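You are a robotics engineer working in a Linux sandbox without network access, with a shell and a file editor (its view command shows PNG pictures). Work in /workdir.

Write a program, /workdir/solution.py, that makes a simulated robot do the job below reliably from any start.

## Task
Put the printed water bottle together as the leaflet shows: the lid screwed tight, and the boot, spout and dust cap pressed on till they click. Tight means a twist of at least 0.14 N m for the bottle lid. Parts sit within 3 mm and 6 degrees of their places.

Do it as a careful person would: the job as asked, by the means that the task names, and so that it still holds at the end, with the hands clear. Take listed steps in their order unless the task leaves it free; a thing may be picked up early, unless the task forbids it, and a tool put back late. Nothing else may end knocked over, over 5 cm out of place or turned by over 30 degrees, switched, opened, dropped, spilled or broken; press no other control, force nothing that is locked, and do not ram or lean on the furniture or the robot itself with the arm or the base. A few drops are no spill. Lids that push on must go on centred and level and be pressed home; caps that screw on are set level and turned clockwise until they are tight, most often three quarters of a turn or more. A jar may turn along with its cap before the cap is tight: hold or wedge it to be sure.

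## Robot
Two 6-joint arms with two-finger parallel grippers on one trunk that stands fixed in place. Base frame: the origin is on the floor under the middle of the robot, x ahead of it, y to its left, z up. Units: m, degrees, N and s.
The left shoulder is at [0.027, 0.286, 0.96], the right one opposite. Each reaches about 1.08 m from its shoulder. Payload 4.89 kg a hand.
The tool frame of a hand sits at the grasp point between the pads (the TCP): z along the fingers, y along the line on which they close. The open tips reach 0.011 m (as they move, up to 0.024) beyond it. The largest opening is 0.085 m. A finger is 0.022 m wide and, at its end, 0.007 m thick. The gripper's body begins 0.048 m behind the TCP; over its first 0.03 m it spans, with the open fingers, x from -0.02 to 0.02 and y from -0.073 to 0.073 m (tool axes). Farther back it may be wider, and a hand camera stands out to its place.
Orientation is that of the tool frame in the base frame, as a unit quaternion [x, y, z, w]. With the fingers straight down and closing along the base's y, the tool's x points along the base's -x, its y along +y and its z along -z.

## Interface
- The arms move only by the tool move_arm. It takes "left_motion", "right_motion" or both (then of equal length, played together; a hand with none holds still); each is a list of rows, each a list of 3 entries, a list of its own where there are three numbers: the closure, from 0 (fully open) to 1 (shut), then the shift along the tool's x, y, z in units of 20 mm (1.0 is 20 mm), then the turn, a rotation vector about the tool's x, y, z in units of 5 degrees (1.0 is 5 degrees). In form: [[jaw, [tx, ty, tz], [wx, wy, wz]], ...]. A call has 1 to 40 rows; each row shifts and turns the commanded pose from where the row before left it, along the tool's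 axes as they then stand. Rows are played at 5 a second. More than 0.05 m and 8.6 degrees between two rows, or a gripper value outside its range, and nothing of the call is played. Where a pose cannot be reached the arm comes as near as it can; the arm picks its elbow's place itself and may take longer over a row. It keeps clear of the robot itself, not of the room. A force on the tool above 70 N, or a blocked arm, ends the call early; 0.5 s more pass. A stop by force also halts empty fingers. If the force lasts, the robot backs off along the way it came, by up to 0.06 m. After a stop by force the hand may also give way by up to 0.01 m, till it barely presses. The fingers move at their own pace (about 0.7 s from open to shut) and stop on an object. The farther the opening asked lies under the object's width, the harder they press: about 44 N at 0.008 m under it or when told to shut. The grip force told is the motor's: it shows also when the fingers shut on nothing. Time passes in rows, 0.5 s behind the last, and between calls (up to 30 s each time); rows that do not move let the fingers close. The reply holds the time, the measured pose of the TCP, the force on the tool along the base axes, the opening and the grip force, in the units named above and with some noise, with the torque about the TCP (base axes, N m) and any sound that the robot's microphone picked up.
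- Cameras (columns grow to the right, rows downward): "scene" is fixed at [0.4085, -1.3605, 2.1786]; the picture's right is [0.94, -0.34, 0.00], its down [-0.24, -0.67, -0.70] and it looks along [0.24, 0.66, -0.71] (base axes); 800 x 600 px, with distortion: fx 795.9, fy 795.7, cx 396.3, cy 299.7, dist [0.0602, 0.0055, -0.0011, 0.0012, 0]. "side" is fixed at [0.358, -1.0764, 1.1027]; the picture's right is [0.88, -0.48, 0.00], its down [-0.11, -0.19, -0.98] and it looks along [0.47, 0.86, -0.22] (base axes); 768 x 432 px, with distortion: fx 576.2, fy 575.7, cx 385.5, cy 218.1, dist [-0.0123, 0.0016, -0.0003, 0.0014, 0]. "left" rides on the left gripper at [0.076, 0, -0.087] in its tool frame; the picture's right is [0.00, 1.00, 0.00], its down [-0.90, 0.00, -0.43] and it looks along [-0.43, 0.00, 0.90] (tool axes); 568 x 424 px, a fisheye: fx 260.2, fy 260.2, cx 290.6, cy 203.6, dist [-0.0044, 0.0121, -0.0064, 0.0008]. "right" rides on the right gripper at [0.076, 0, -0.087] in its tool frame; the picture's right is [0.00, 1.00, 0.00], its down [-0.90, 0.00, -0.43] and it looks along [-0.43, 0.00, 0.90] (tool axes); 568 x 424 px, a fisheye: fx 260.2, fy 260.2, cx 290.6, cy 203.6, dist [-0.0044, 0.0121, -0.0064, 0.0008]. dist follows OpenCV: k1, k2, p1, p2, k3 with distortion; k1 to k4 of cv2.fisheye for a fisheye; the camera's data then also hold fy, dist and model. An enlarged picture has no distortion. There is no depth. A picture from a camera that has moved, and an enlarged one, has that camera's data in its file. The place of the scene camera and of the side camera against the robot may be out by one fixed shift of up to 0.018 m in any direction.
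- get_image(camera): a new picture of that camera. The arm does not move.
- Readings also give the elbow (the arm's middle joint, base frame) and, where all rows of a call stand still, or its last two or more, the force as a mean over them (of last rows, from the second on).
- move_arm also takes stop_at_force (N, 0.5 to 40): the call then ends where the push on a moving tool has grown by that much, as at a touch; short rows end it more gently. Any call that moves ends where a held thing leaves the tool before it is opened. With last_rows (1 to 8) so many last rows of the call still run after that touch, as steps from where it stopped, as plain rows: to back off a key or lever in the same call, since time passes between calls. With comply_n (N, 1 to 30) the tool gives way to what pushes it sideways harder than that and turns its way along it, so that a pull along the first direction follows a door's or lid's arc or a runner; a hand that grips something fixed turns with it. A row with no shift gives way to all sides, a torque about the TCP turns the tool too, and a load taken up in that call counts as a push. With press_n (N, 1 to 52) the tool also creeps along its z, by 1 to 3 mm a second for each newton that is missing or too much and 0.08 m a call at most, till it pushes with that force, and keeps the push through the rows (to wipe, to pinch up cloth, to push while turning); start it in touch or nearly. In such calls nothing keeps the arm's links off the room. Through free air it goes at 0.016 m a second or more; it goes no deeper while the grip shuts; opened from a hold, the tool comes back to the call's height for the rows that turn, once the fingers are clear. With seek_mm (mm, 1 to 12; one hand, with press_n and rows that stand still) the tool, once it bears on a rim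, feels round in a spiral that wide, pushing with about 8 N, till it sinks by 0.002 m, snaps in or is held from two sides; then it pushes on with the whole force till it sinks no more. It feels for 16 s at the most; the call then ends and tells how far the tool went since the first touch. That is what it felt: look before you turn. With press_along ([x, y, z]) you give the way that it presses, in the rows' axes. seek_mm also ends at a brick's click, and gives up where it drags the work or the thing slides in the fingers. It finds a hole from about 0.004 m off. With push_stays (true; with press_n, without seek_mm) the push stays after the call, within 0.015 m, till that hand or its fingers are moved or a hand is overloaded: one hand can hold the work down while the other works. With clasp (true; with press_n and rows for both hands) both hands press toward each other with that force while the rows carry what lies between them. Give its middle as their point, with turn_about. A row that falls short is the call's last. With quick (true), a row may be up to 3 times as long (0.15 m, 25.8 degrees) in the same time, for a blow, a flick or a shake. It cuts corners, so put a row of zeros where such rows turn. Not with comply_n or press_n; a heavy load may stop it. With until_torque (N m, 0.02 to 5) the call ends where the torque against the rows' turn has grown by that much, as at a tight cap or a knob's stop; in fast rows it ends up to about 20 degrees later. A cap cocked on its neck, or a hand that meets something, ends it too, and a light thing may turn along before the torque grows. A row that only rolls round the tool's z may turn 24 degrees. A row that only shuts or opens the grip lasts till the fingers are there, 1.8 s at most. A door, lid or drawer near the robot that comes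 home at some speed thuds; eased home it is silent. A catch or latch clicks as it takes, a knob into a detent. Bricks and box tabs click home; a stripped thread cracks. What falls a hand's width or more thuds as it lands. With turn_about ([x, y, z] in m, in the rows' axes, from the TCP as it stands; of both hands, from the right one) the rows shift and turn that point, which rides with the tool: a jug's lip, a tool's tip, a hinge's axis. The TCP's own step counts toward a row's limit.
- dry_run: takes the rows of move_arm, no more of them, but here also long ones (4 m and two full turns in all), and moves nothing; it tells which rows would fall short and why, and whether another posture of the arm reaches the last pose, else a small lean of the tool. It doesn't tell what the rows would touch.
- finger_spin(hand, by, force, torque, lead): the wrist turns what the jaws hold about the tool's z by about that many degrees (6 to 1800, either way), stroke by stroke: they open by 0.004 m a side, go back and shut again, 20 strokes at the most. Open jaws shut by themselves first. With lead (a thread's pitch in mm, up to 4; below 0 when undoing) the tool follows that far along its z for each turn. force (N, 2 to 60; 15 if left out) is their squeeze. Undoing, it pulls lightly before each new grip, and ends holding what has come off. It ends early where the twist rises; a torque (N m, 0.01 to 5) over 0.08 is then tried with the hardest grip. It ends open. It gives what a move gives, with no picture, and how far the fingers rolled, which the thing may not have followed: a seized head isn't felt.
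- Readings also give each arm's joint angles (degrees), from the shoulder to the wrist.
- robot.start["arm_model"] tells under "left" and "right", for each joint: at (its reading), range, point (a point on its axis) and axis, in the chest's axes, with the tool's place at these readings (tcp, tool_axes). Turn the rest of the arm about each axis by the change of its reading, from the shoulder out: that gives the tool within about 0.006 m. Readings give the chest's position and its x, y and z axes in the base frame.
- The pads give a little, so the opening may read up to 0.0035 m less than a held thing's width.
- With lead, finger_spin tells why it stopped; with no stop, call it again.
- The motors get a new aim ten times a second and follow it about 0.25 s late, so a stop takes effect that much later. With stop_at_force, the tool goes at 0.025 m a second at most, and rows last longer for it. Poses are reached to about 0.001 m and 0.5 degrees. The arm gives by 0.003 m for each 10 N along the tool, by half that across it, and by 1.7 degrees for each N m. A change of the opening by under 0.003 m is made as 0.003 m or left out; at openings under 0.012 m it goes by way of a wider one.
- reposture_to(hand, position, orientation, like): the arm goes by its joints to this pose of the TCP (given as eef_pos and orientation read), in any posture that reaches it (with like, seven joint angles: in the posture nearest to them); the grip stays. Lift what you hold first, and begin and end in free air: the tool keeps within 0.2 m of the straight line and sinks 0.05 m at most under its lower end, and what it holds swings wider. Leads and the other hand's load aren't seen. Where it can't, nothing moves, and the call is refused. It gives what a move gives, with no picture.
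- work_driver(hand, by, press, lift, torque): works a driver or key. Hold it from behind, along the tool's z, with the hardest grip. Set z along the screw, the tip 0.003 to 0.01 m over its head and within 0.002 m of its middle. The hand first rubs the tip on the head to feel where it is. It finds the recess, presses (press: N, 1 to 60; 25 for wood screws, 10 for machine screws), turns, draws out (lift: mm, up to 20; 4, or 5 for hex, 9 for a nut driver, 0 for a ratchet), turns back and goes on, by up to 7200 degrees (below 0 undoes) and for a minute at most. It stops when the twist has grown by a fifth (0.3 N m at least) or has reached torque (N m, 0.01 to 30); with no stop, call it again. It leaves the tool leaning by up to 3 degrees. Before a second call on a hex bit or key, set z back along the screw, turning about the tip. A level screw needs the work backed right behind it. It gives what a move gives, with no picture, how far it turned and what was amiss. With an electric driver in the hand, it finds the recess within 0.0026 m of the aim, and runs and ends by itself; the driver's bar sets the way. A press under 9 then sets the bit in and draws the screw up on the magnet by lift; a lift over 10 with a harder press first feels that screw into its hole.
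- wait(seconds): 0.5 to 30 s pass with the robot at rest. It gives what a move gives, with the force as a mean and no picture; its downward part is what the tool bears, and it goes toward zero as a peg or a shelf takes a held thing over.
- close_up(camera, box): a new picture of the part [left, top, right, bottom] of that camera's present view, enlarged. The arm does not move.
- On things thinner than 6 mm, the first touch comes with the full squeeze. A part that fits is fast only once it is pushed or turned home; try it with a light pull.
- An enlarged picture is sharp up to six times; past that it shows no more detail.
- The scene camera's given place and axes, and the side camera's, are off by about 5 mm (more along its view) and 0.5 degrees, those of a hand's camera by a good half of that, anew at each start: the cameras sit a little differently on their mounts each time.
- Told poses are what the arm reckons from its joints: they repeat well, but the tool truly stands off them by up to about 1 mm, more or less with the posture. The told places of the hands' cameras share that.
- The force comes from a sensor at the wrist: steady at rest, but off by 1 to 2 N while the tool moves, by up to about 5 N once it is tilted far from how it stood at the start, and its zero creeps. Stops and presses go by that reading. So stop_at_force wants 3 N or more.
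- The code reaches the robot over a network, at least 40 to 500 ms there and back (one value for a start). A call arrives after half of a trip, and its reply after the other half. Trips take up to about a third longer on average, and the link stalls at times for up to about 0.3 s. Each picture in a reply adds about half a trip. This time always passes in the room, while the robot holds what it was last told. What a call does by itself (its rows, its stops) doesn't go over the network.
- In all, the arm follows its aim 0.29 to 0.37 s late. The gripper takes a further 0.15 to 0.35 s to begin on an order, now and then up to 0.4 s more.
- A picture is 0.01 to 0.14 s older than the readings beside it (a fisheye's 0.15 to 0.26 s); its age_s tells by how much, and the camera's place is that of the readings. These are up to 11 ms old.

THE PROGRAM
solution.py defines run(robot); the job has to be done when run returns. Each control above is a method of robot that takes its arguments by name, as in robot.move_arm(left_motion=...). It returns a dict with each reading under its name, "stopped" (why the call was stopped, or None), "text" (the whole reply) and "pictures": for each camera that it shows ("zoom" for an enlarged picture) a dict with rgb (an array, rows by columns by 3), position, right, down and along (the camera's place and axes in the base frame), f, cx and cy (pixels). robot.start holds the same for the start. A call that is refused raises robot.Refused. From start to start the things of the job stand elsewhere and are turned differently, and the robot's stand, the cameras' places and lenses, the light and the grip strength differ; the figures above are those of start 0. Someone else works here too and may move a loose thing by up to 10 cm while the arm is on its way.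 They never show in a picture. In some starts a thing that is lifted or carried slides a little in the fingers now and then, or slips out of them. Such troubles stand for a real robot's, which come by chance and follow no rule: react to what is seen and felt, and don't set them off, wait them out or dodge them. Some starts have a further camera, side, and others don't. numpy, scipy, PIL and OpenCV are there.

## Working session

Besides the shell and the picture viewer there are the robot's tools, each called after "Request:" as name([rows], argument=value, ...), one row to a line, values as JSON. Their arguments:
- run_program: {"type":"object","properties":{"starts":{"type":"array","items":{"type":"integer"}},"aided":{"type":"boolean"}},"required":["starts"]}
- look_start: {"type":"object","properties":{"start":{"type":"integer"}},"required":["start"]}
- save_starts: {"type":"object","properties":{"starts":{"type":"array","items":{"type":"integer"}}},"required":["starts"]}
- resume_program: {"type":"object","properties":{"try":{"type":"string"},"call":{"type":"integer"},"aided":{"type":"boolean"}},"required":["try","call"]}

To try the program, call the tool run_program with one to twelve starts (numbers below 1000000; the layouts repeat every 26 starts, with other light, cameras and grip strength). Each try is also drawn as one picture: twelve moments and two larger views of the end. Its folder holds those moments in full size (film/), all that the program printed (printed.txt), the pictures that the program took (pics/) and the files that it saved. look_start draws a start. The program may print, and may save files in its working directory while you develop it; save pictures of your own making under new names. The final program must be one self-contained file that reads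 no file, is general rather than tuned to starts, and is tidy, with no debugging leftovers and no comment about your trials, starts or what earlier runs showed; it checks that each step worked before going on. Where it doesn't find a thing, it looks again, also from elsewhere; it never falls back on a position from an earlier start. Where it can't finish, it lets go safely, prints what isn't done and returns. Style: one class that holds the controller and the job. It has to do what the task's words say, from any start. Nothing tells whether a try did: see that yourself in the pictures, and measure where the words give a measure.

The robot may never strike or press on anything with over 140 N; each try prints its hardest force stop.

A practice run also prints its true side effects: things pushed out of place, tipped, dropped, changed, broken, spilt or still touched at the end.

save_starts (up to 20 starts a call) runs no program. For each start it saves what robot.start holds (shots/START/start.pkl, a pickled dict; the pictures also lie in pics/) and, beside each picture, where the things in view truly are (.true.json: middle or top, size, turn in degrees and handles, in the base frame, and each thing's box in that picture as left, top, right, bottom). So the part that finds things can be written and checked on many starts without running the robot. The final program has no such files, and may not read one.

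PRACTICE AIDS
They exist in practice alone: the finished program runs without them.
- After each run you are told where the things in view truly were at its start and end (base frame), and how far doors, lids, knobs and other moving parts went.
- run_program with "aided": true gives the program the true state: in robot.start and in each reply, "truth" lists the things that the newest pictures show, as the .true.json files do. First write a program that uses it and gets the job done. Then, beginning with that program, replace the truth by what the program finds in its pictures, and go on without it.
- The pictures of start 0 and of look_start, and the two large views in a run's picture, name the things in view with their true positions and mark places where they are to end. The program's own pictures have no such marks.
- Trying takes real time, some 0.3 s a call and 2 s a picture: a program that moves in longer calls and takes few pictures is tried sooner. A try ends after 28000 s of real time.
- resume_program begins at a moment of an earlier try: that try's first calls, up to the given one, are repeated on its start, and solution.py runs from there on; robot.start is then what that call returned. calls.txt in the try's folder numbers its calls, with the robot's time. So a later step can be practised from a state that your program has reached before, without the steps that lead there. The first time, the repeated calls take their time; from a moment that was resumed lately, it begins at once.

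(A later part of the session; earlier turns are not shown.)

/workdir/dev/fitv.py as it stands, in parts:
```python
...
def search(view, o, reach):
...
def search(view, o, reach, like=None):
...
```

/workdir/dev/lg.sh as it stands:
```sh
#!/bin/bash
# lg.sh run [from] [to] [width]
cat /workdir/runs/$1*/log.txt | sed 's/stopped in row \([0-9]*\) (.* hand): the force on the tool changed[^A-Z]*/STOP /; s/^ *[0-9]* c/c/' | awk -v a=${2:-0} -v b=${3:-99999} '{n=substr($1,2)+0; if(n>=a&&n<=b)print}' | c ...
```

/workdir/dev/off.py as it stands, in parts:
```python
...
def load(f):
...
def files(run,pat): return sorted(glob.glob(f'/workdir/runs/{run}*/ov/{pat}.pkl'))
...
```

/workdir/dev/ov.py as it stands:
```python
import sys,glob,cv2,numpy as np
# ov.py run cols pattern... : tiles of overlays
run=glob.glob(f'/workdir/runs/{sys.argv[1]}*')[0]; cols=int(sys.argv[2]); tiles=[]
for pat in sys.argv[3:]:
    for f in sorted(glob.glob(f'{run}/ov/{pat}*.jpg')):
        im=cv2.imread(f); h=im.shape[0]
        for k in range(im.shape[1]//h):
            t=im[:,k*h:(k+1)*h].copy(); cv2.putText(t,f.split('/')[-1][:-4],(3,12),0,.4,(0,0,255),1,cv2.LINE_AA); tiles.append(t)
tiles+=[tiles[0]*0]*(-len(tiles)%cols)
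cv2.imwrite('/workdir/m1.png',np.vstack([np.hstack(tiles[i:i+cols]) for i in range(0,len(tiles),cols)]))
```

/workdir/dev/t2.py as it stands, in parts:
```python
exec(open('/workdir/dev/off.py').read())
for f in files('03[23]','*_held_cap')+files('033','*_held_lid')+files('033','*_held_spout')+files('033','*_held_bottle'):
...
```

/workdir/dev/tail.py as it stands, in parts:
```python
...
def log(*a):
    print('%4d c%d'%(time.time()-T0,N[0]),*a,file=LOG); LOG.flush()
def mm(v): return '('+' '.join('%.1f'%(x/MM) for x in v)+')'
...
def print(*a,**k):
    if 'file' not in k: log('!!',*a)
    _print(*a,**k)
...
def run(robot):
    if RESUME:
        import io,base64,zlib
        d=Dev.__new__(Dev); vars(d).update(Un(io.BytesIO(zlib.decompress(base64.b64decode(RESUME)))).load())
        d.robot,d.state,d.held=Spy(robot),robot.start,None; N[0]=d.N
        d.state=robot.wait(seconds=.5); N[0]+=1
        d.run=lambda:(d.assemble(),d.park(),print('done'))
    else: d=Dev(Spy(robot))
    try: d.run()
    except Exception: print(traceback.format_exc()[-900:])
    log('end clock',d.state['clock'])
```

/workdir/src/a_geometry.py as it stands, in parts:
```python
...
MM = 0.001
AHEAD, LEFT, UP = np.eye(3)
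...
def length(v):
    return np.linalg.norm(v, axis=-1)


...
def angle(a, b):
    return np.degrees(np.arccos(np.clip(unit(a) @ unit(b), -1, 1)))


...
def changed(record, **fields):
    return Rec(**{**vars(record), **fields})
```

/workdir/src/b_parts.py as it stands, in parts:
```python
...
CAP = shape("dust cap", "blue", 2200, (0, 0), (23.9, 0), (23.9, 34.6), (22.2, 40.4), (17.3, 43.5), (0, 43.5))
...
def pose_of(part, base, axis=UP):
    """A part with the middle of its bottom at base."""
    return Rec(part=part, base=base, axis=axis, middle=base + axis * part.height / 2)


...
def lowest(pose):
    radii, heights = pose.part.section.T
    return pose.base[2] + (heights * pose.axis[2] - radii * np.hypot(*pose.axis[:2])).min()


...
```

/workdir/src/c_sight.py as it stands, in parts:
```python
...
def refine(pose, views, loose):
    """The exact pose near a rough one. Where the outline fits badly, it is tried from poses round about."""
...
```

Request:
run_program(starts=[1,4,9,8], aided=true)

```text
start 1: the program ran to its end; ended at 1308 s after 578 calls; force stops 0; side effects: none; picture: runs/034_start1/film.png
truly, at the start (base frame, m): bottle boot middle [0.877, -0.174, 0.75], turned 30.0 degrees; carry loop middle [0.883, 0.053, 0.76], turned -91.0 degrees; sealing ring middle [0.888, 0.243, 0.758], turned -91.0 degrees; drinking straw middle [0.878, -0.426, 0.815], turned -90.0 degrees; printed bottle middle [0.845, 0.159, 0.776], turned -139.0 degrees; bottle lid middle [0.912, -0.329, 0.76], turned 34.0 degrees; drinking spout middle [0.93, -0.472, 0.76], turned -157.0 degrees; dust cap middle [0.85, -0.542, 0.769], turned -151.0 degrees; lid parts board middle [0.878, -0.45, 0.764], turned -90.0 degrees
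truly, at the end (base frame, m): bottle boot middle [0.747, -0.003, 0.75], turned 47.0 degrees; carry loop middle [0.76, -0.007, 0.848], turned -19.0 degrees; sealing ring middle [0.748, -0.003, 0.854], turned -167.0 degrees; drinking straw middle [0.747, -0.003, 0.833], turned -14.0 degrees; printed bottle middle [0.748, -0.003, 0.806], turned -19.0 degrees; bottle lid middle [0.748, -0.003, 0.87], turned 40.0 degrees; drinking spout middle [0.748, -0.003, 0.893], turned 56.0 degrees; dust cap middle [0.748, -0.003, 0.895], turned -74.0 degrees; small yellow t-shirt middle [0.747, 0.458, 0.775], its own corners (two of the hem, then the upper outer ends) [[0.669, 0.451, 0.745], [0.741, 0.461, 0.745], [0.797, 0.357, 0.745], [0.693, 0.533, 0.745]], the middle of its top edge [0.832, 0.433, 0.749], 21% lying open
the fingers missed the spout; trying again
the fingers missed the spout; trying again
the fingers missed the spout; trying again
the fingers missed the spout; trying again
the fingers missed the spout; trying again
the fingers missed the spout; trying again
the fingers missed the spout; trying again
the fingers missed the spout; trying again
the fingers missed the spout; trying again
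the fingers missed the spout; trying again
the fingers missed the spout; trying again
the spout has been moved; trying again
The bottle is put together.

start 4: the program ran to its end; ended at 832 s after 341 calls; force stops 0; side effects: none; picture: runs/034_start4/film.png
truly, at the start (base frame, m): bottle boot middle [0.903, -0.094, 0.75], turned 5.0 degrees; carry loop middle [0.853, 0.115, 0.76], turned -88.0 degrees; sealing ring middle [0.845, 0.305, 0.758], turned -88.0 degrees; drinking straw middle [0.894, -0.376, 0.815], turned -92.0 degrees; printed bottle middle [0.855, 0.227, 0.776], turned -128.0 degrees; bottle lid middle [0.861, -0.253, 0.758], turned 145.0 degrees; drinking spout middle [0.89, -0.334, 0.763], turned -126.0 degrees; dust cap middle [0.89, -0.506, 0.769], turned -92.0 degrees; lid parts board middle [0.893, -0.4, 0.764], turned -92.0 degrees; bottle parts board middle [0.849, 0.203, 0.748], turned -88.0 degrees; small yellow t-shirt middle [0.747, 0.508, 0.775], its own corners (two of the hem, then the upper outer ends) [[0.669, 0.501, 0.745], [0.741, 0.511, 0.745], [0.798, 0.407, 0.745], [0.693, 0.583, 0.745]], the middle of its top edge [0.832, 0.483, 0.749], 21% lying open; shirt tote middle [0.852, 0.495, 0.77], turned -90.0 degrees
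truly, at the end (base frame, m): bottle boot middle [0.75, -0.002, 0.75], turned 6.0 degrees; carry loop middle [0.762, -0.007, 0.848], turned -28.0 degrees; sealing ring middle [0.75, -0.002, 0.855], turned -166.0 degrees; drinking straw middle [0.75, -0.002, 0.834], turned -29.0 degrees; printed bottle middle [0.75, -0.002, 0.806], turned -4.0 degrees; bottle lid middle [0.75, -0.002, 0.871], turned -135.0 degrees; drinking spout middle [0.75, -0.002, 0.893], turned 12.0 degrees; dust cap middle [0.75, -0.002, 0.895], turned -15.0 degrees; small yellow t-shirt middle [0.747, 0.508, 0.775], its own corners (two of the hem, then the upper outer ends) [[0.669, 0.501, 0.745], [0.741, 0.511, 0.745], [0.798, 0.407, 0.745], [0.693, 0.583, 0.745]], the middle of its top edge [0.832, 0.483, 0.749], 21% lying open
The bottle is put together.

start 9: the program ran to its end; ended at 1712 s after 726 calls; force stops 0; side effects: none; picture: runs/034_start9/film.png
truly, at the start (base frame, m): bottle boot middle [0.878, -0.035, 0.75], turned 16.0 degrees; carry loop middle [0.876, 0.158, 0.76], turned -92.0 degrees; sealing ring middle [0.884, 0.348, 0.758], turned -92.0 degrees; drinking straw middle [0.878, -0.326, 0.815], turned -90.0 degrees; printed bottle middle [0.841, 0.259, 0.776], turned -152.0 degrees; bottle lid middle [0.906, -0.223, 0.76], turned -172.0 degrees; drinking spout middle [0.88, -0.515, 0.752], turned 42.0 degrees; dust cap middle [0.823, -0.288, 0.767], turned 179.0 degrees; lid parts board middle [0.878, -0.35, 0.764], turned -90.0 degrees; small yellow t-shirt middle [0.747, 0.558, 0.775], its own corners (two of the hem, then the upper outer ends) [[0.669, 0.551, 0.745], [0.741, 0.561, 0.745], [0.798, 0.457, 0.745], [0.693, 0.633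, 0.745]], the middle of its top edge [0.832, 0.533, 0.749], 21% lying open; bottle parts board middle [0.88, 0.246, 0.748], turned -92.0 degrees
truly, at the end (base frame, m): bottle boot middle [0.744, 0.001, 0.75], turned 20.0 degrees; carry loop middle [0.754, -0.007, 0.848], turned -42.0 degrees; sealing ring middle [0.744, 0.001, 0.855], turned 151.0 degrees; drinking straw middle [0.744, 0.001, 0.834], turned -19.0 degrees; printed bottle middle [0.744, 0.001, 0.806], turned -31.0 degrees; bottle lid middle [0.744, 0.001, 0.871], turned 144.0 degrees; drinking spout middle [0.887, -0.522, 0.752], turned 58.0 degrees; dust cap middle [0.823, -0.288, 0.767], turned 179.0 degrees; small yellow t-shirt middle [0.747, 0.558, 0.775], its own corners (two of the hem, then the upper outer ends) [[0.669, 0.551, 0.745], [0.741, 0.561, 0.745], [0.798, 0.457, 0.745], [0.693, 0.633, 0.745]], the middle of its top edge [0.832, 0.533, 0.749], 21% lying open
the sealing ring slipped out of the fingers; trying again
the fingers missed the sealing ring; trying again
the fingers missed the spout; trying again
the fingers missed the spout; trying again
the fingers missed the spout; trying again
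the fingers missed the spout; trying again
the fingers missed the spout; trying again
the fingers missed the spout; trying again
the fingers missed the spout; trying again
the fingers missed the spout; trying again
the fingers missed the spout; trying again
the fingers missed the spout; trying again
the fingers missed the spout; trying again
the fingers missed the spout; trying again
the fingers missed the spout; trying again
the fingers missed the spout; trying again
the fingers missed the spout; trying again
the fingers missed the spout; trying again
the fingers missed the spout; trying again
the fingers missed the spout; trying again
the fingers missed the spout; trying again
the fingers missed the spout; trying again
the fingers missed the spout; trying again
the fingers missed the spout; trying again
the fingers missed the spout; trying again
the fingers missed the spout; trying again
Not done: spout, dust cap; the spout doesn't get to its place.

start 8: the program ran to its end; ended at 1207 s after 474 calls; force stops 0; side effects: none; picture: runs/034_start8/film.png
truly, at the start (base frame, m): bottle boot middle [0.859, -0.02, 0.75], turned 10.0 degrees; carry loop middle [0.892, 0.225, 0.76], turned -80.0 degrees; sealing ring middle [0.86, 0.412, 0.758], turned -80.0 degrees; drinking straw middle [0.878, -0.267, 0.815], turned -90.0 degrees; printed bottle middle [0.911, 0.334, 0.776], turned 2.0 degrees; bottle lid middle [0.878, -0.19, 0.761], turned -90.0 degrees; drinking spout middle [0.933, -0.36, 0.759], turned -163.0 degrees; dust cap middle [0.829, -0.394, 0.768], turned 112.0 degrees; lid parts board middle [0.878, -0.291, 0.764], turned -90.0 degrees
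truly, at the end (base frame, m): bottle boot middle [0.745, 0.001, 0.75], turned 30.0 degrees; carry loop middle [0.757, -0.003, 0.848], turned -18.0 degrees; sealing ring middle [0.745, 0.001, 0.854], turned -139.0 degrees; drinking straw middle [0.746, 0.001, 0.833], turned -28.0 degrees; printed bottle middle [0.745, 0.001, 0.806], turned -32.0 degrees; bottle lid middle [0.745, 0.001, 0.87], turned -3.0 degrees; drinking spout middle [0.745, 0.001, 0.893], turned -170.0 degrees; dust cap middle [0.745, 0.001, 0.895], turned 75.0 degrees; small yellow t-shirt middle [0.747, 0.608, 0.775], its own corners (two of the hem, then the upper outer ends) [[0.669, 0.601, 0.745], [0.741, 0.611, 0.745], [0.798, 0.507, 0.745], [0.693, 0.683, 0.745]], the middle of its top edge [0.832, 0.583, 0.749], 21% lying open
the fingers missed the spout; trying again
the fingers missed the spout; trying again
the spout has been moved; trying again
The bottle is put together.
```

```bash
cd /workdir; for s in 1 9 8; do echo start $s; dev/lg.sh 034_start$s 0 9999 150 | grep -A400 "== spout" | grep -v "F \[.*STOP\|==\|look lid" | head -24; done
```

```text
start 1
c322 look spout right OK 2 (930.3 -471.7 757.8) share 0.97 err(0.3 0.3 -2.2) tilt 24.8/24 
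c322 grip tilt -30 rank 2 tool 21 q6 34 gaps (1.0 12.9)
c329 stand-off share 0.93 err(0.5 0.3 -2.1) tilt 24.7/24 w 42.0
c329 !! the fingers missed the spout; trying again
c337 look spout right OK 2 (929.9 -472.1 758.7) share 0.97 err(-0.1 0.9 -1.3) tilt 23.9/24 
c337 grip tilt -30 rank 2 tool 21 q6 34 gaps (2.1 12.9)
c344 stand-off share 0.92 err(-0.2 -0.8 -1.2) tilt 23.9/24 w 42.3
c344 !! the fingers missed the spout; trying again
c352 look spout right OK 2 (930.3 -471.7 758.3) share 0.97 err(0.3 0.3 -1.7) tilt 23.7/24 
c352 grip tilt -30 rank 2 tool 21 q6 34 gaps (1.7 12.6)
c359 stand-off share 0.92 err(0.2 0.5 -1.6) tilt 23.7/24 w 42.0
c359 !! the fingers missed the spout; trying again
c367 look spout right OK 2 (929.6 -472.1 758.9) share 0.97 err(-0.4 0.9 -1.1) tilt 24.0/24 
c367 grip tilt -30 rank 2 tool 21 q6 34 gaps (2.3 12.8)
c374 stand-off share 0.92 err(-0.3 0.5 -1.0) tilt 24.0/24 w 42.3
c374 !! the fingers missed the spout; trying again
c382 look spout right OK 2 (929.4 -472.3 760.6) share 0.97 err(-0.6 0.7 0.6) tilt 23.2/24 
c382 grip tilt -30 rank 2 tool 21 q6 34 gaps (4.1 12.8)
c389 stand-off share 0.92 err(-0.1 1.7 0.5) tilt 23.2/25 w 42.3
c389 !! the fingers missed the spout; trying again
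c397 look spout right OK 2 (929.3 -472.5 759.2) share 0.97 err(0.3 0.5 -0.8) tilt 24.5/25 
c397 grip tilt -30 rank 2 tool 21 q6 34 gaps (2.5 13.2)
c404 stand-off share 0.92 err(0.3 1.5 -0.8) tilt 24.5/25 w 42.0
c404 !! the fingers missed the spout; trying again
start 9
c361 look spout right OK 2 (880.1 -515.7 751.4) share 0.97 err(0.1 -0.7 -0.6) tilt 110.8/110 
c361 grip tilt -60 rank 0 tool 51 q6 54 gaps (3.0 118.3)
c368 stand-off share 0.92 err(0.3 0.8 -0.6) tilt 110.8/110 w 41.7
c368 !! the fingers missed the spout; trying again
c376 look spout right OK 2 (879.9 -515.8 751.4) share 0.97 err(-0.1 0.2 -0.6) tilt 110.9/110 
c376 grip tilt 75 rank 0 tool 36 q6 -117 gaps (4.4 115.7)
c383 stand-off share 0.93 err(0.0 0.1 -0.7) tilt 110.7/110 w 42.0
c383 !! the fingers missed the spout; trying again
c391 look spout right OK 2 (879.4 -516.4 751.7) share 0.97 err(-0.6 -0.4 -0.3) tilt 110.8/110 
c391 grip tilt 75 rank 1 tool 36 q6 -118 gaps (6.4 115.6)
c398 stand-off share 0.93 err(0.9 -0.5 -0.5) tilt 110.7/110 w 41.7
c398 !! the fingers missed the spout; trying again
c406 look spout right OK 2 (879.4 -516.4 751.0) share 0.97 err(0.4 -0.4 -1.0) tilt 110.8/110 
c406 grip tilt -60 rank 0 tool 51 q6 51 gaps (2.6 117.4)
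c413 stand-off share 0.92 err(0.4 1.1 -0.9) tilt 110.7/110 w 42.3
c413 !! the fingers missed the spout; trying again
c423 look spout right OK 2 (879.4 -517.3 751.9) share 0.97 err(0.4 -0.3 -0.1) tilt 110.8/110 
c423 grip tilt -60 rank 0 tool 51 q6 51 gaps (3.6 117.3)
c430 stand-off share 0.92 err(0.8 0.9 -0.1) tilt 110.8/110 w 41.7
c430 !! the fingers missed the spout; trying again
c438 look spout right OK 2 (879.0 -518.0 751.2) share 0.97 err(0.0 -0.0 -0.8) tilt 110.8/110 
c438 grip tilt 75 rank 1 tool 36 q6 -120 gaps (5.9 115.5)
c445 stand-off share 0.93 err(-0.1 0.5 -0.8) tilt 110.8/110 w 42.3
c445 !! the fingers missed the spout; trying again
start 8
c306 look spout right OK 2 (933.5 -359.9 758.4) share 0.97 err(0.5 0.1 -0.6) tilt 20.3/20 
c306 grip tilt -15 rank 1 tool 5 q6 -6 gaps (2.4 29.4)
c313 stand-off share 0.94 err(0.2 -0.8 -0.5) tilt 20.4/20 w 42.0
c313 !! the fingers missed the spout; trying again
c321 look spout right OK 2 (933.5 -359.6 758.8) share 0.97 err(0.5 -0.6 -0.2) tilt 20.2/20 
c321 grip tilt -15 rank 1 tool 5 q6 -5 gaps (2.8 29.4)
c328 stand-off share 0.94 err(0.5 -0.3 -0.2) tilt 20.2/20 w 42.0
c328 !! the fingers missed the spout; trying again
c336 look spout right OK 2 (933.7 -359.1 758.0) share 0.97 err(0.7 -0.1 -1.0) tilt 20.4/20 
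c336 grip tilt -15 rank 1 tool 5 q6 -5 gaps (2.1 29.5)
c339 stand-off share 0.00 err(-60.3 65.9 3.0) tilt 20.4/0 w 42.4
c339 !! the spout has been moved; trying again
c347 look spout right NONE 2 (931.3 -355.7 751.9) share 0.00 err(-62.7 69.3 -3.1) tilt 5.6/0 
c352 look spout right OK 2 (994.6 -425.0 755.7) share 0.97 err(0.6 -0.0 0.7) tilt 0.3/0 
c352 grip tilt -15 rank 1 tool 15 q6 -40 gaps (3.5 67.2)
c357 stand-off share 0.94 err(0.6 -0.3 -0.3) tilt 0.1/0 w 26.4
c358 put_down
c359 held share 0.92 off grip (-1.5 0.0 0.7) 0.0 deg w 26.4 err(1.0 -0.1 -0.5) tilt 0.1/0
c368 look spout right OK 2 (748.0 -282.2 755.2) share 0.97 err(1.0 -0.2 0.2) tilt 0.5/0 
c368 grip tilt 0 rank 0 tool 0 q6 -30 gaps (3.8 35.4)
c373 stand-off share 0.93 err(-0.2 1.1 -0.7) tilt 0.1/0 w 27.6
c380 held share 0.87 off grip (-0.9 0.1 0.8) 0.4 deg w 27.6 err(0.3 0.4 -1.0) tilt 0.8/1
c381 aim share 0.84 moved (-0.1 -0.2 0.0) err(0.5 -0.1 -0.9) tilt 0.0/0
c387 lower True (-0.1 0.1 137.8)
```

```bash
cd /workdir; ls runs/034_start9; sed -n 362,370p runs/034_start9/calls.txt | cut -c1-400; python3 dev/ov.py 034_start9 4 361_look 368_stand 383_stand;  cp m1.png tmp/a.png; python3 dev/ov.py 034_start1 4 322_look 329_stand 344_stand; python3 -c "
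from PIL import Image
a=Image.open('/workdir/tmp/a.png');b=Image.open('/workdir/m1.png')
c=Image.new('RGB',(a.width,a.height+b.height));c.paste(a,(0,0));c.paste(b,(0,a.height));c.save('/workdir/m1.png')"; dev/lg.sh 034_start9 360 385 150
```

```text
calls.txt
film
film.png
log.txt
map016.png
map093.png
map204.png
ov
pics
printed.txt
solution.py
state
362 804.7 s move_arm
363 812.1 s move_arm
364 812.2 s close_up
365 815.4 s move_arm
366 816.9 s move_arm
367 818.2 s move_arm
368 819.3 s move_arm
369 824.3 s move_arm
370 824.4 s close_up
c361 look spout right OK 2 (880.1 -515.7 751.4) share 0.97 err(0.1 -0.7 -0.6) tilt 110.8/110 
c361 grip tilt -60 rank 0 tool 51 q6 54 gaps (3.0 118.3)
c368 stand-off share 0.92 err(0.3 0.8 -0.6) tilt 110.8/110 w 41.7
c368 !! the fingers missed the spout; trying again
c372 look lid right OK 2 (743.9 0.7 869.9) share 0.74 err(-0.1 -0.3 -1.1) tilt 0.2/0 vs seat (-0.1 0.6 -0.8)
c372 == spout clicks 1
c376 look spout right OK 2 (879.9 -515.8 751.4) share 0.97 err(-0.1 0.2 -0.6) tilt 110.9/110 
c376 grip tilt 75 rank 0 tool 36 q6 -117 gaps (4.4 115.7)
c383 stand-off share 0.93 err(0.0 0.1 -0.7) tilt 110.7/110 w 42.0
c383 !! the fingers missed the spout; trying again
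```

View /workdir/m1.png

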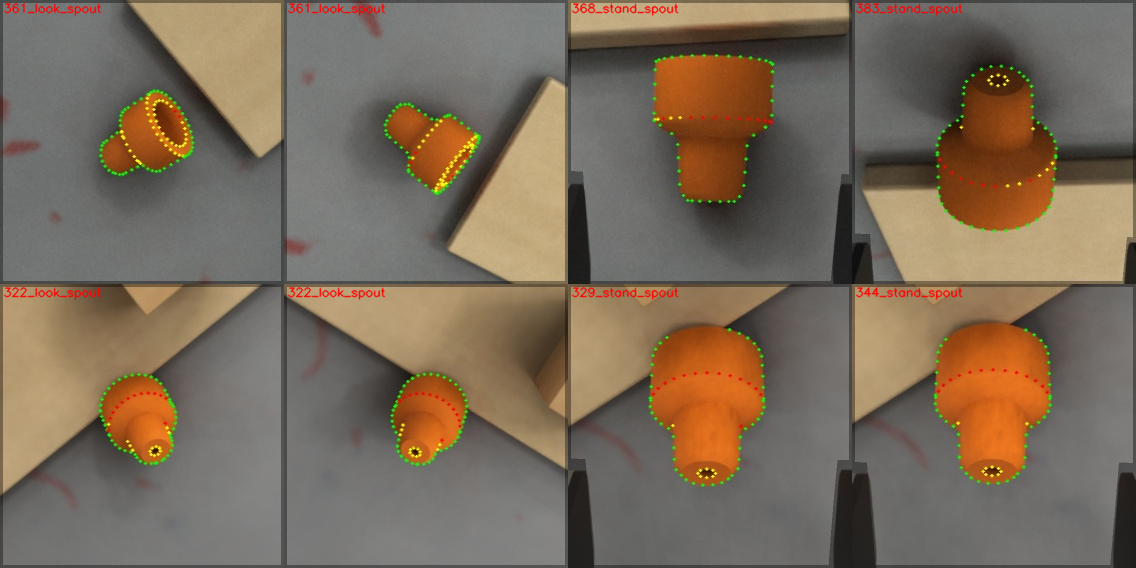

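```bash
cd /workdir; cat > solution.py <<'E'
def run(robot):
    s=robot.start; print(s['right_eef_pos'],s['right_width'],s['right_contact_force'])
    robot.get_image(camera='right')
    for w in (.016,.016,.016):
        s=robot.move_arm(right_motion=[[1-w/.085,[0,0,0],[0,0,0]]]); print(s['right_width'],s['right_grip_force'],s['right_contact_force'],s['stopped'])
        robot.close_up(camera='right',box=[190,150,390,350])
E
```

```text
(no output)
```

Request:
resume_program(try="034_start9", call=365)

```text
start 9: the program ran to its end; ended at 820 s after 7 calls; force stops 0; side effects: wb spout is still touched; picture: runs/035_start9/film.png
truly, at the start (base frame, m): bottle boot middle [0.878, -0.035, 0.75], turned 16.0 degrees; carry loop middle [0.876, 0.158, 0.76], turned -92.0 degrees; sealing ring middle [0.884, 0.348, 0.758], turned -92.0 degrees; drinking straw middle [0.878, -0.326, 0.815], turned -90.0 degrees; printed bottle middle [0.841, 0.259, 0.776], turned -152.0 degrees; bottle lid middle [0.906, -0.223, 0.76], turned -172.0 degrees; drinking spout middle [0.88, -0.515, 0.752], turned 42.0 degrees; dust cap middle [0.823, -0.288, 0.767], turned 179.0 degrees; lid parts board middle [0.878, -0.35, 0.764], turned -90.0 degrees; small yellow t-shirt middle [0.747, 0.558, 0.775], its own corners (two of the hem, then the upper outer ends) [[0.669, 0.551, 0.745], [0.741, 0.561, 0.745], [0.798, 0.457, 0.745], [0.693, 0.633, 0.745]], the middle of its top edge [0.832, 0.533, 0.749], 21% lying open; bottle parts board middle [0.88, 0.246, 0.748], turned -92.0 degrees
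truly, at the end (base frame, m): bottle boot middle [0.744, 0.001, 0.75], turned 20.0 degrees; carry loop middle [0.754, -0.007, 0.848], turned -42.0 degrees; sealing ring middle [0.744, 0.001, 0.855], turned 151.0 degrees; drinking straw middle [0.744, 0.001, 0.834], turned -19.0 degrees; printed bottle middle [0.744, 0.001, 0.806], turned -31.0 degrees; bottle lid middle [0.744, 0.001, 0.871], turned 144.0 degrees; drinking spout middle [0.88, -0.516, 0.752], turned 37.0 degrees; dust cap middle [0.823, -0.288, 0.767], turned 179.0 degrees; lid parts board middle [0.878, -0.35, 0.764], turned -90.0 degrees; small yellow t-shirt middle [0.747, 0.558, 0.775], its own corners (two of the hem, then the upper outer ends) [[0.669, 0.551, 0.745], [0.741, 0.561, 0.745], [0.798, 0.457, 0.745], [0.693, 0.633, 0.745]], the middle of its top edge [0.832, 0.533, 0.749], 21% lying open
[0.8796, -0.5228, 0.7648] 0.042 [1.5, 1.6, 1.2]
0.0179 6.3 [1.5, 2.3, 1.6] None
0.0179 6.4 [1.4, 1.8, 1.7] None
0.0179 7.4 [1.7, 1.6, 1.5] None
```

```bash
cd /workdir; ls runs/035_start9/pics | head -20; python3 -c "
from PIL import Image
import glob
fs=sorted(glob.glob('/workdir/runs/035_start9/pics/*.png'))
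fs=[f for f in fs if 'right' in f][-1:]+[f for f in fs if 'zoom' in f][-1:]
c=Image.new('RGB',(1000,430))
for i,f in enumerate(fs):
    a=Image.open(f); a.thumbnail((568,430)); c.paste(a,(i*570,0))
c.save('/workdir/m1.png')"; grep -h "held share" runs/03*/log.txt | grep "w 2[0-9]\|w 1[0-9]"
```

```text
415_right.json
415_right.png
417_zoom.json
417_zoom.png
419_zoom.json
419_zoom.png
421_zoom.json
421_zoom.png
1162 c444 held share 0.89 off grip (-0.2 -0.2 1.0) 0.5 deg w 27.2 err(0.4 0.6 -0.7) tilt 0.3/0
 867 c343 held share 0.93 off grip (-1.4 0.1 1.5) 0.5 deg w 26.8 err(0.2 0.6 -0.4) tilt 0.4/0
 853 c295 held share 0.89 off grip (0.2 -0.2 -0.4) 0.0 deg w 27.2 err(0.6 0.9 -0.2) tilt 0.2/0
 823 c330 held share 0.91 off grip (-0.5 -0.2 0.1) 0.3 deg w 27.2 err(0.7 -0.2 -2.1) tilt 0.2/1
1379 c509 held share 0.90 off grip (0.1 -0.1 0.6) 0.1 deg w 26.9 err(0.2 0.0 -0.4) tilt 0.1/0
1425 c531 held share 0.90 off grip (-0.7 0.3 1.0) 0.1 deg w 27.5 err(0.4 0.5 -1.0) tilt 0.1/1
 978 c294 held share 0.92 off grip (-0.9 0.3 0.7) 0.1 deg w 27.5 err(-0.8 0.4 -0.3) tilt 0.1/0
1134 c359 held share 0.92 off grip (-1.5 0.0 0.7) 0.0 deg w 26.4 err(1.0 -0.1 -0.5) tilt 0.1/0
1189 c380 held share 0.87 off grip (-0.9 0.1 0.8) 0.4 deg w 27.6 err(0.3 0.4 -1.0) tilt 0.8/1
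```

View /workdir/m1.png

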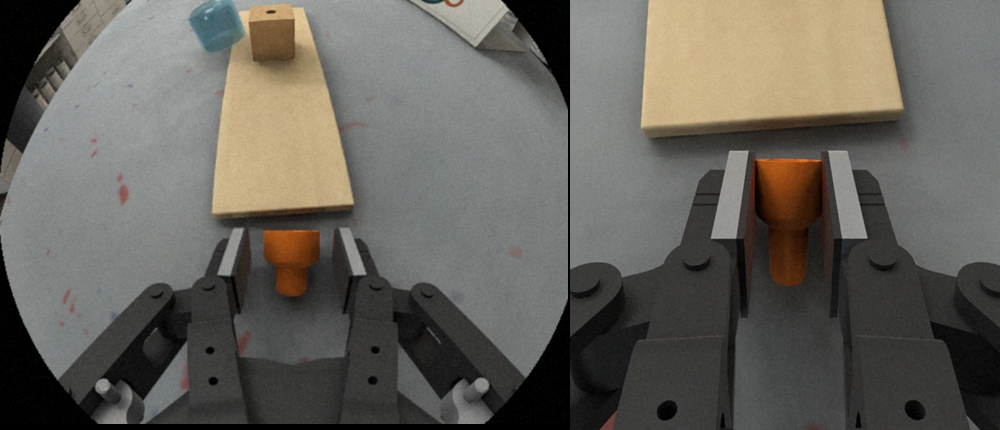

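```bash
cd /workdir; cat > dev/an.py <<'E'
import sys,re,glob
# an.py RUN... : only the odd lines of the logs
for run in sys.argv[1:]:
  for f in sorted(glob.glob(f'/workdir/runs/{run}*/log.txt')):
    print('#',f.split('/')[-2]); last=''
    for l in open(f):
        l=re.sub(r'^ *\d+ c','c',l.rstrip()); l=re.sub(r'stopped in row \d+ \(.*? hand\): the force on the tool changed[^A-Z]*','STOP ',l)
        odd=any(k in l for k in('NONE','False','!!','put_down','pop','thud','crack','end clock')) or ('survey' in l and not l.startswith(('c16 ','c17 ','c9')))
        m=re.search(r'err\((.*?)\) tilt (\S+)/(\S+)',l)
        if m:
            e=[abs(float(x)) for x in m[1].split()]
            odd|=max(e[:2])>2.2 or e[2]>3 or abs(float(m[2])-float(m[3]))>3.5
        m=re.search(r'share (\S+)',l); odd|=bool(m) and float(m[1])<.55
        m=re.search(r'grip tilt (\S+) rank (\d) .*gaps \((\S+) (\S+)\)',l); odd|=bool(m) and (m[1]!='0' or float(m[4])<5)
        m=re.search(r'F \[(.*?)\]',l); odd|=bool(m) and max(abs(float(x)) for x in m[1].split(','))>(40 if re.search(r'\. \d+ \(',l) else 14)
        odd|='spin' in l and 'rose to' not in l
        if odd: print(l[:int(150)])
E
python3 dev/an.py 034 | grep -v "spout" | awk '!/grip tilt (-30|-60|75|60|-45|90)/' 
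```

```text
# 034_start1
c21 look boot right OK 2 (876.7 -174.1 746.9) share 0.99 err(-0.3 -0.1 -3.1) tilt 0.2/0
c36 put_down
c98 grip tilt 45 rank 2 tool 47 q6 52 gaps (16.7 14.5)
c104 put_down
c105 held share 0.45 off grip (-2.1 0.7 3.8) 1.4 deg w 55.9 err(3.0 1.1 -0.7) tilt 89.0/90
c224 grip tilt -15 rank 0 tool 1 q6 -36 gaps (5.4 31.4)
c230 put_down
c318 look straw right OK 2 (748.7 1.3 831.8) share 0.76 err(1.7 4.3 -2.2) tilt 4.0/0 vs seat (3.6 8.6 -1.2)
c412 grip tilt 30 rank 2 tool 21 q6 119 gaps (2.9 5.2)
c494 stand-off share 0.00 err(-70.5 4.8 4.6) tilt 25.8/0 w 42.3
c502 grip tilt -15 rank 2 tool 15 q6 -59 gaps (5.9 20.7)
c508 put_down
c577 !! The bottle is put together.
c578 end clock 1307.5
# 034_start4
c35 stand-off share 0.95 err(-1.0 2.3 2.7) tilt 0.2/0 w 3.6
c36 put_down
c104 put_down
c105 held share 0.51 off grip (0.9 0.3 0.6) 0.4 deg w 55.9 err(0.7 -0.2 -1.2) tilt 89.8/90
c278 look straw right OK 2 (751.0 1.8 832.4) share 0.81 err(1.0 3.8 -1.6) tilt 4.0/0 vs seat (4.6 7.4 -0.5)
c340 !! The bottle is put together.
c341 end clock 831.7
# 034_start8
c35 stand-off share 0.96 err(5.7 0.8 -1.0) tilt 0.2/0 w 3.6
c36 put_down
c98 grip tilt -90 rank 0 tool 15 q6 -5 gaps (14.0 13.1)
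c104 put_down
c114 grip tilt 45 rank 0 tool 45 q6 22 gaps (8.0 73.1)
c120 put_down
c121 held share 0.36 off grip (-1.9 -2.2 3.9) 1.6 deg w 55.2 err(5.3 0.5 -1.1) tilt 89.0/90
c306 grip tilt -15 rank 1 tool 5 q6 -6 gaps (2.4 29.4)
c321 grip tilt -15 rank 1 tool 5 q6 -5 gaps (2.8 29.4)
c336 grip tilt -15 rank 1 tool 5 q6 -5 gaps (2.1 29.5)
c339 stand-off share 0.00 err(-60.3 65.9 3.0) tilt 20.4/0 w 42.4
c352 grip tilt -15 rank 1 tool 15 q6 -40 gaps (3.5 67.2)
c358 put_down
c391    . 49 (745.1 1.2 901.0) F [-3.9, -4.2, 49.2] w 27.6
c414 look dust cap right OK 2 (831.9 -394.3 758.8) share 0.90 err(2.9 -0.3 -9.2) tilt 163.2/17
c414 grip tilt -135 rank 0 tool 31 q6 10 gaps (2.1 54.0)
c419 stand-off share 0.73 err(2.8 -0.1 -9.1) tilt 163.0/16 w 46.4
c420 put_down
c421 held share 0.85 off grip (3.2 0.8 -0.9) 6.8 deg w 46.4 err(3.9 -0.8 -5.5) tilt 157.4/16
c436 put_down
c473 !! The bottle is put together.
c474 end clock 1207.0
# 034_start9
c36 put_down
c98 grip tilt 45 rank 2 tool 47 q6 33 gaps (17.0 9.0)
c104 put_down
c105 held share 0.63 off grip (-0.4 0.5 -0.9) 0.1 deg w 56.0 err(-2.6 -0.2 -0.6) tilt 90.3/90
c179    .  (788.8 -20.1 923.5) F [0.2, -0.1, 0.0] w 0.0 stopped in row 12 (left hand): the held thing left the tool; the commanded  thud
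c179 !! the sealing ring slipped out of the fingers; trying again
c188 look sealing ring right NONE 2 (789.3 3.9 742.6) share 0.00 err(-44.7 -100.1 -4.4) tilt 0.0/170
c204 survey ring 0.45/0.37;
c208 look sealing ring left OK 2 (833.5 104.3 746.6) share 0.99 err(-0.5 0.3 -0.4) tilt 10.4/170
c215 stand-off share 0.96 err(0.9 -1.4 -0.4) tilt 10.2/170 w 19.9
c215 !! the fingers missed the sealing ring; trying again
c223 look sealing ring left OK 2 (831.8 106.3 746.6) share 0.99 err(-0.2 0.3 -0.4) tilt 11.3/170
c223 grip tilt -20 rank 1 tool 9 q6 -135 gaps (2.0 39.8)
c228 stand-off share 0.97 err(-2.3 -2.7 -2.2) tilt 10.4/169 w 4.5
c229 put_down
c230 held share 0.95 off grip (3.4 -1.7 -2.0) 1.9 deg w 4.5 err(-0.5 1.0 -0.7) tilt 11.6/169
c239 look sealing ring left OK 2 (739.5 170.6 742.4) share 0.98 err(-0.5 0.6 0.4) tilt 0.8/180
c244 stand-off share 0.97 err(0.2 -0.5 -0.7) tilt 0.2/180 w 5.9
c252 held share 0.94 off grip (0.4 -1.0 0.5) 2.7 deg w 5.9 err(-0.5 0.6 -0.2) tilt 2.7/177
c265 look sealing ring left OK 2 (747.1 -0.3 854.9) share 0.64 err(-0.9 0.7 -0.1) tilt 1.3/180 vs seat (-0.8 0.2 0.3)
c270 grip tilt -15 rank 0 tool 4 q6 -62 gaps (6.4 27.1)
c276 put_down
c357 look straw right OK 2 (745.5 4.6 832.9) share 0.76 err(1.5 3.6 -1.1) tilt 4.1/0 vs seat (3.2 9.0 -0.5)
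c552 stand-off share 0.93 err(-2.0 3.5 -2.5) tilt 110.8/110 w 41.7
c575 grip tilt -90 rank 0 tool 21 q6 61 gaps (5.0 110.3)
c620 grip tilt -90 rank 0 tool 21 q6 61 gaps (6.5 109.1)
c654 grip tilt -120 rank 0 tool 9 q6 68 gaps (8.3 98.0)
c671 grip tilt -75 rank 0 tool 36 q6 51 gaps (4.9 104.0)
c686 grip tilt -90 rank 0 tool 21 q6 57 gaps (5.6 103.7)
c718 grip tilt 105 rank 0 tool 6 q6 -119 gaps (6.5 103.0)
c726 end clock 1711.5
```

```bash
cd /workdir; dev/lg.sh 034_start8 381 474 150 | grep -v "F \[.*STOP\|=="; grep -h "snap$" runs/03[34]*/log.txt | awk '{print $4}' | tr '\n' ' '; python3 dev/ov.py 034_start8 4 414_look 419_stand 421_held 430_look 44*_look; cat > dev/t3.py <<'E'
exec(open('/workdir/dev/off.py').read())
for f in files('03[234]','*_look_cap'):
    try: p,V=load(f)
    except Exception as e: print(f,repr(e)[:40]); continue
    if p.true is None or length(p.middle-p.true)>.03: continue
    o=[]
    for sg in (1,-1):
        ax=p.axis*np.sign(p.axis[2])*sg; q=refine(pose_of(CAP,p.true-ax*CAP.height/2,ax),V,False)
        o.append('%s %.0f sh %.2f sc %.0f low %.0f'%(mm(q.middle-p.true),angle(q.axis,UP),q.share,q.score/MM,(lowest(q)-.74)/MM))
    print(f[14:-13],p.tilt,' | '.join(o))
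E
python3 dev/t3.py
```

```text
c381 aim share 0.84 moved (-0.1 -0.2 0.0) err(0.5 -0.1 -0.9) tilt 0.0/0
c387 lower True (-0.1 0.1 137.8)
c388    . 14 (744.3 0.4 904.7) F [-0.9, -1.7, 13.8] w 27.6  
c389    . 26 (744.5 0.4 904.6) F [-2.4, -1.4, 24.9] w 27.6  
c390    . 37 (744.8 1.1 901.1) F [-2.2, -2.6, 36.9] w 27.6  
c391    . 49 (745.1 1.2 901.0) F [-3.9, -4.2, 49.2] w 27.6  
c392    . 2 (744.4 0.4 901.4) F [0.6, 0.2, 4.3] w 27.6  
c398 look spout right OK 2 (744.9 1.1 893.9) share 0.87 err(-0.1 0.1 -0.1) tilt 0.3/0 vs seat (0.3 0.1 1.4)
c402    . 14 (745.5 1.8 933.0) F [-0.7, -1.3, 14.6] w 0.0  
c403    . 26 (745.6 1.8 932.9) F [-2.2, -0.2, 25.5] w 0.0  
c404    . 37 (745.3 1.9 931.8) F [-3.6, -0.9, 36.3] w 0.0  snap
c405    . 2 (745.4 1.9 932.0) F [0.3, 0.3, 2.5] w 0.0  
c410 look spout right OK 2 (745.8 1.2 892.5) share 0.92 err(0.8 0.2 -0.5) tilt 0.2/0 vs seat (1.0 0.1 0.0)
c414 look dust cap right OK 2 (831.9 -394.3 758.8) share 0.90 err(2.9 -0.3 -9.2) tilt 163.2/17 
c414 grip tilt -135 rank 0 tool 31 q6 10 gaps (2.1 54.0)
c419 stand-off share 0.73 err(2.8 -0.1 -9.1) tilt 163.0/16 w 46.4
c420 put_down
c421 held share 0.85 off grip (3.2 0.8 -0.9) 6.8 deg w 46.4 err(3.9 -0.8 -5.5) tilt 157.4/16
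c430 look dust cap right OK 2 (751.5 -251.7 763.6) share 0.82 err(0.5 0.3 -1.4) tilt 90.4/90 
c430 grip tilt 60 rank 0 tool 30 q6 88 gaps (10.8 42.3)
c435 stand-off share 0.82 err(0.1 0.3 -0.0) tilt 90.6/90 w 46.8
c436 put_down
c437 held share 0.85 off grip (-1.3 0.3 2.0) 2.0 deg w 46.8 err(1.1 -1.8 -1.5) tilt 92.2/90
c446 look dust cap right OK 2 (747.8 -170.1 761.5) share 0.63 err(0.8 -0.1 0.5) tilt 0.7/0 
c446 grip tilt 0 rank 0 tool 0 q6 -6 gaps (11.4 40.7)
c451 stand-off share 0.65 err(0.5 -0.9 -0.3) tilt 0.2/0 w 45.6
c459 held share 0.73 off grip (-1.1 0.4 1.1) 0.1 deg w 45.6 err(0.1 0.9 -0.7) tilt 0.3/0
c460 aim share 0.83 moved (0.0 -0.1 0.0) err(0.8 0.1 0.2) tilt 0.0/0
c463 lower True (-0.3 0.3 133.0)
c464    . 14 (745.5 0.9 902.2) F [-1.3, -0.3, 14.5] w 47.6  snap
c465    . 2 (745.6 0.3 902.4) F [0.9, 0.5, 2.2] w 47.6  
c473 look dust cap right OK 2 (745.7 0.8 894.7) share 0.90 err(0.7 -0.2 -0.3) tilt 0.4/0 vs seat (-0.1 -0.5 0.0)
c473 !! The bottle is put together.
c474 end clock 1207.0
26 26 37 26 26 14 37 26 26 26 26 14 37 37 14 26 37 14 37 032_start3/ov/465 0 (1.1 0.4 1.6) 0 sh 0.77 sc 301 low 9 | (1.1 0.4 -6.8) 180 sh 0.75 sc 250 low 0
032_start3/ov/474 0 (1.1 0.4 1.7) 0 sh 0.76 sc 292 low 9 | (1.2 0.4 -6.5) 180 sh 0.76 sc 262 low 1
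032_start3/ov/498 0 (1.0 0.6 1.5) 0 sh 0.76 sc 294 low 9 | (1.0 0.5 -6.7) 180 sh 0.76 sc 261 low 1
032_start3/ov/521 0 (0.4 0.3 0.6) 0 sh 0.84 sc 185 low 134 | (0.3 0.3 -5.1) 180 sh 0.68 sc 94 low 128
033_start0/ov/364 11 (-0.3 -0.3 0.6) 12 sh 0.83 sc 182 low 0 | (-1.7 0.4 -6.0) 167 sh 0.79 sc 146 low -5
033_start0/ov/380 0 (0.3 -0.4 1.8) 0 sh 0.65 sc 101 low 1 | (0.2 -0.5 -6.6) 180 sh 0.67 sc 92 low -7
033_start0/ov/411 0 (0.3 -0.4 0.5) 0 sh 0.89 sc 208 low 134 | (0.1 -0.3 -5.1) 179 sh 0.76 sc 127 low 128
033_start11/ov/327 16 (-0.0 0.3 0.5) 16 sh 0.79 sc 163 low -0 | (-0.2 2.5 -6.9) 164 sh 0.74 sc 127 low -6
033_start11/ov/356 0 (0.1 -0.2 -0.3) 1 sh 0.86 sc 194 low 133 | (-0.1 -0.1 -5.9) 179 sh 0.72 sc 112 low 127
033_start26/ov/347 11 (-1.2 0.2 -1.4) 12 sh 0.90 sc 218 low -2 | (-2.6 0.9 -7.7) 167 sh 0.86 sc 185 low -7
033_start26/ov/363 0 (-0.5 -0.5 -0.2) 1 sh 0.68 sc 114 low -1 | (-0.6 -0.5 -8.7) 179 sh 0.68 sc 101 low -10
033_start26/ov/393 0 (-0.2 -0.0 -1.1) 1 sh 0.87 sc 200 low 132 | (-0.4 0.0 -6.7) 179 sh 0.74 sc 122 low 126
034_start1/ov/548 0 (0.5 0.1 -0.0) 1 sh 0.80 sc 170 low 7 | (0.4 0.1 -8.1) 179 sh 0.81 sc 156 low -1
034_start1/ov/577 0 (-0.7 0.4 -0.6) 0 sh 0.86 sc 197 low 132 | (-0.9 0.5 -6.4) 179 sh 0.73 sc 116 low 127
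034_start4/ov/314 0 (-0.6 1.7 0.7) 0 sh 0.78 sc 159 low 8 | (-0.7 1.7 -7.4) 180 sh 0.79 sc 153 low -0
034_start4/ov/340 0 (-0.8 0.6 -0.4) 0 sh 0.87 sc 200 low 133 | (-1.0 0.6 -6.0) 179 sh 0.70 sc 103 low 127
034_start8/ov/414 17 (0.3 -0.2 -0.7) 17 sh 0.89 sc 206 low -0 | (2.9 -0.3 -9.2) 163 sh 0.90 sc 212 low -7
034_start8/ov/430 90 (0.7 -1.2 -0.8) 92 sh 0.56 sc 53 low -0 | (0.5 0.3 -1.4) 90 sh 0.82 sc 191 low -0
034_start8/ov/446 0 (0.8 -0.1 0.5) 1 sh 0.63 sc 90 low -1 | (0.7 -0.3 -7.5) 179 sh 0.63 sc 78 low -8
034_start8/ov/473 0 (0.7 -0.2 -0.3) 0 sh 0.90 sc 213 low 133 | (0.7 -0.2 -5.9) 180 sh 0.71 sc 110 low 127
```

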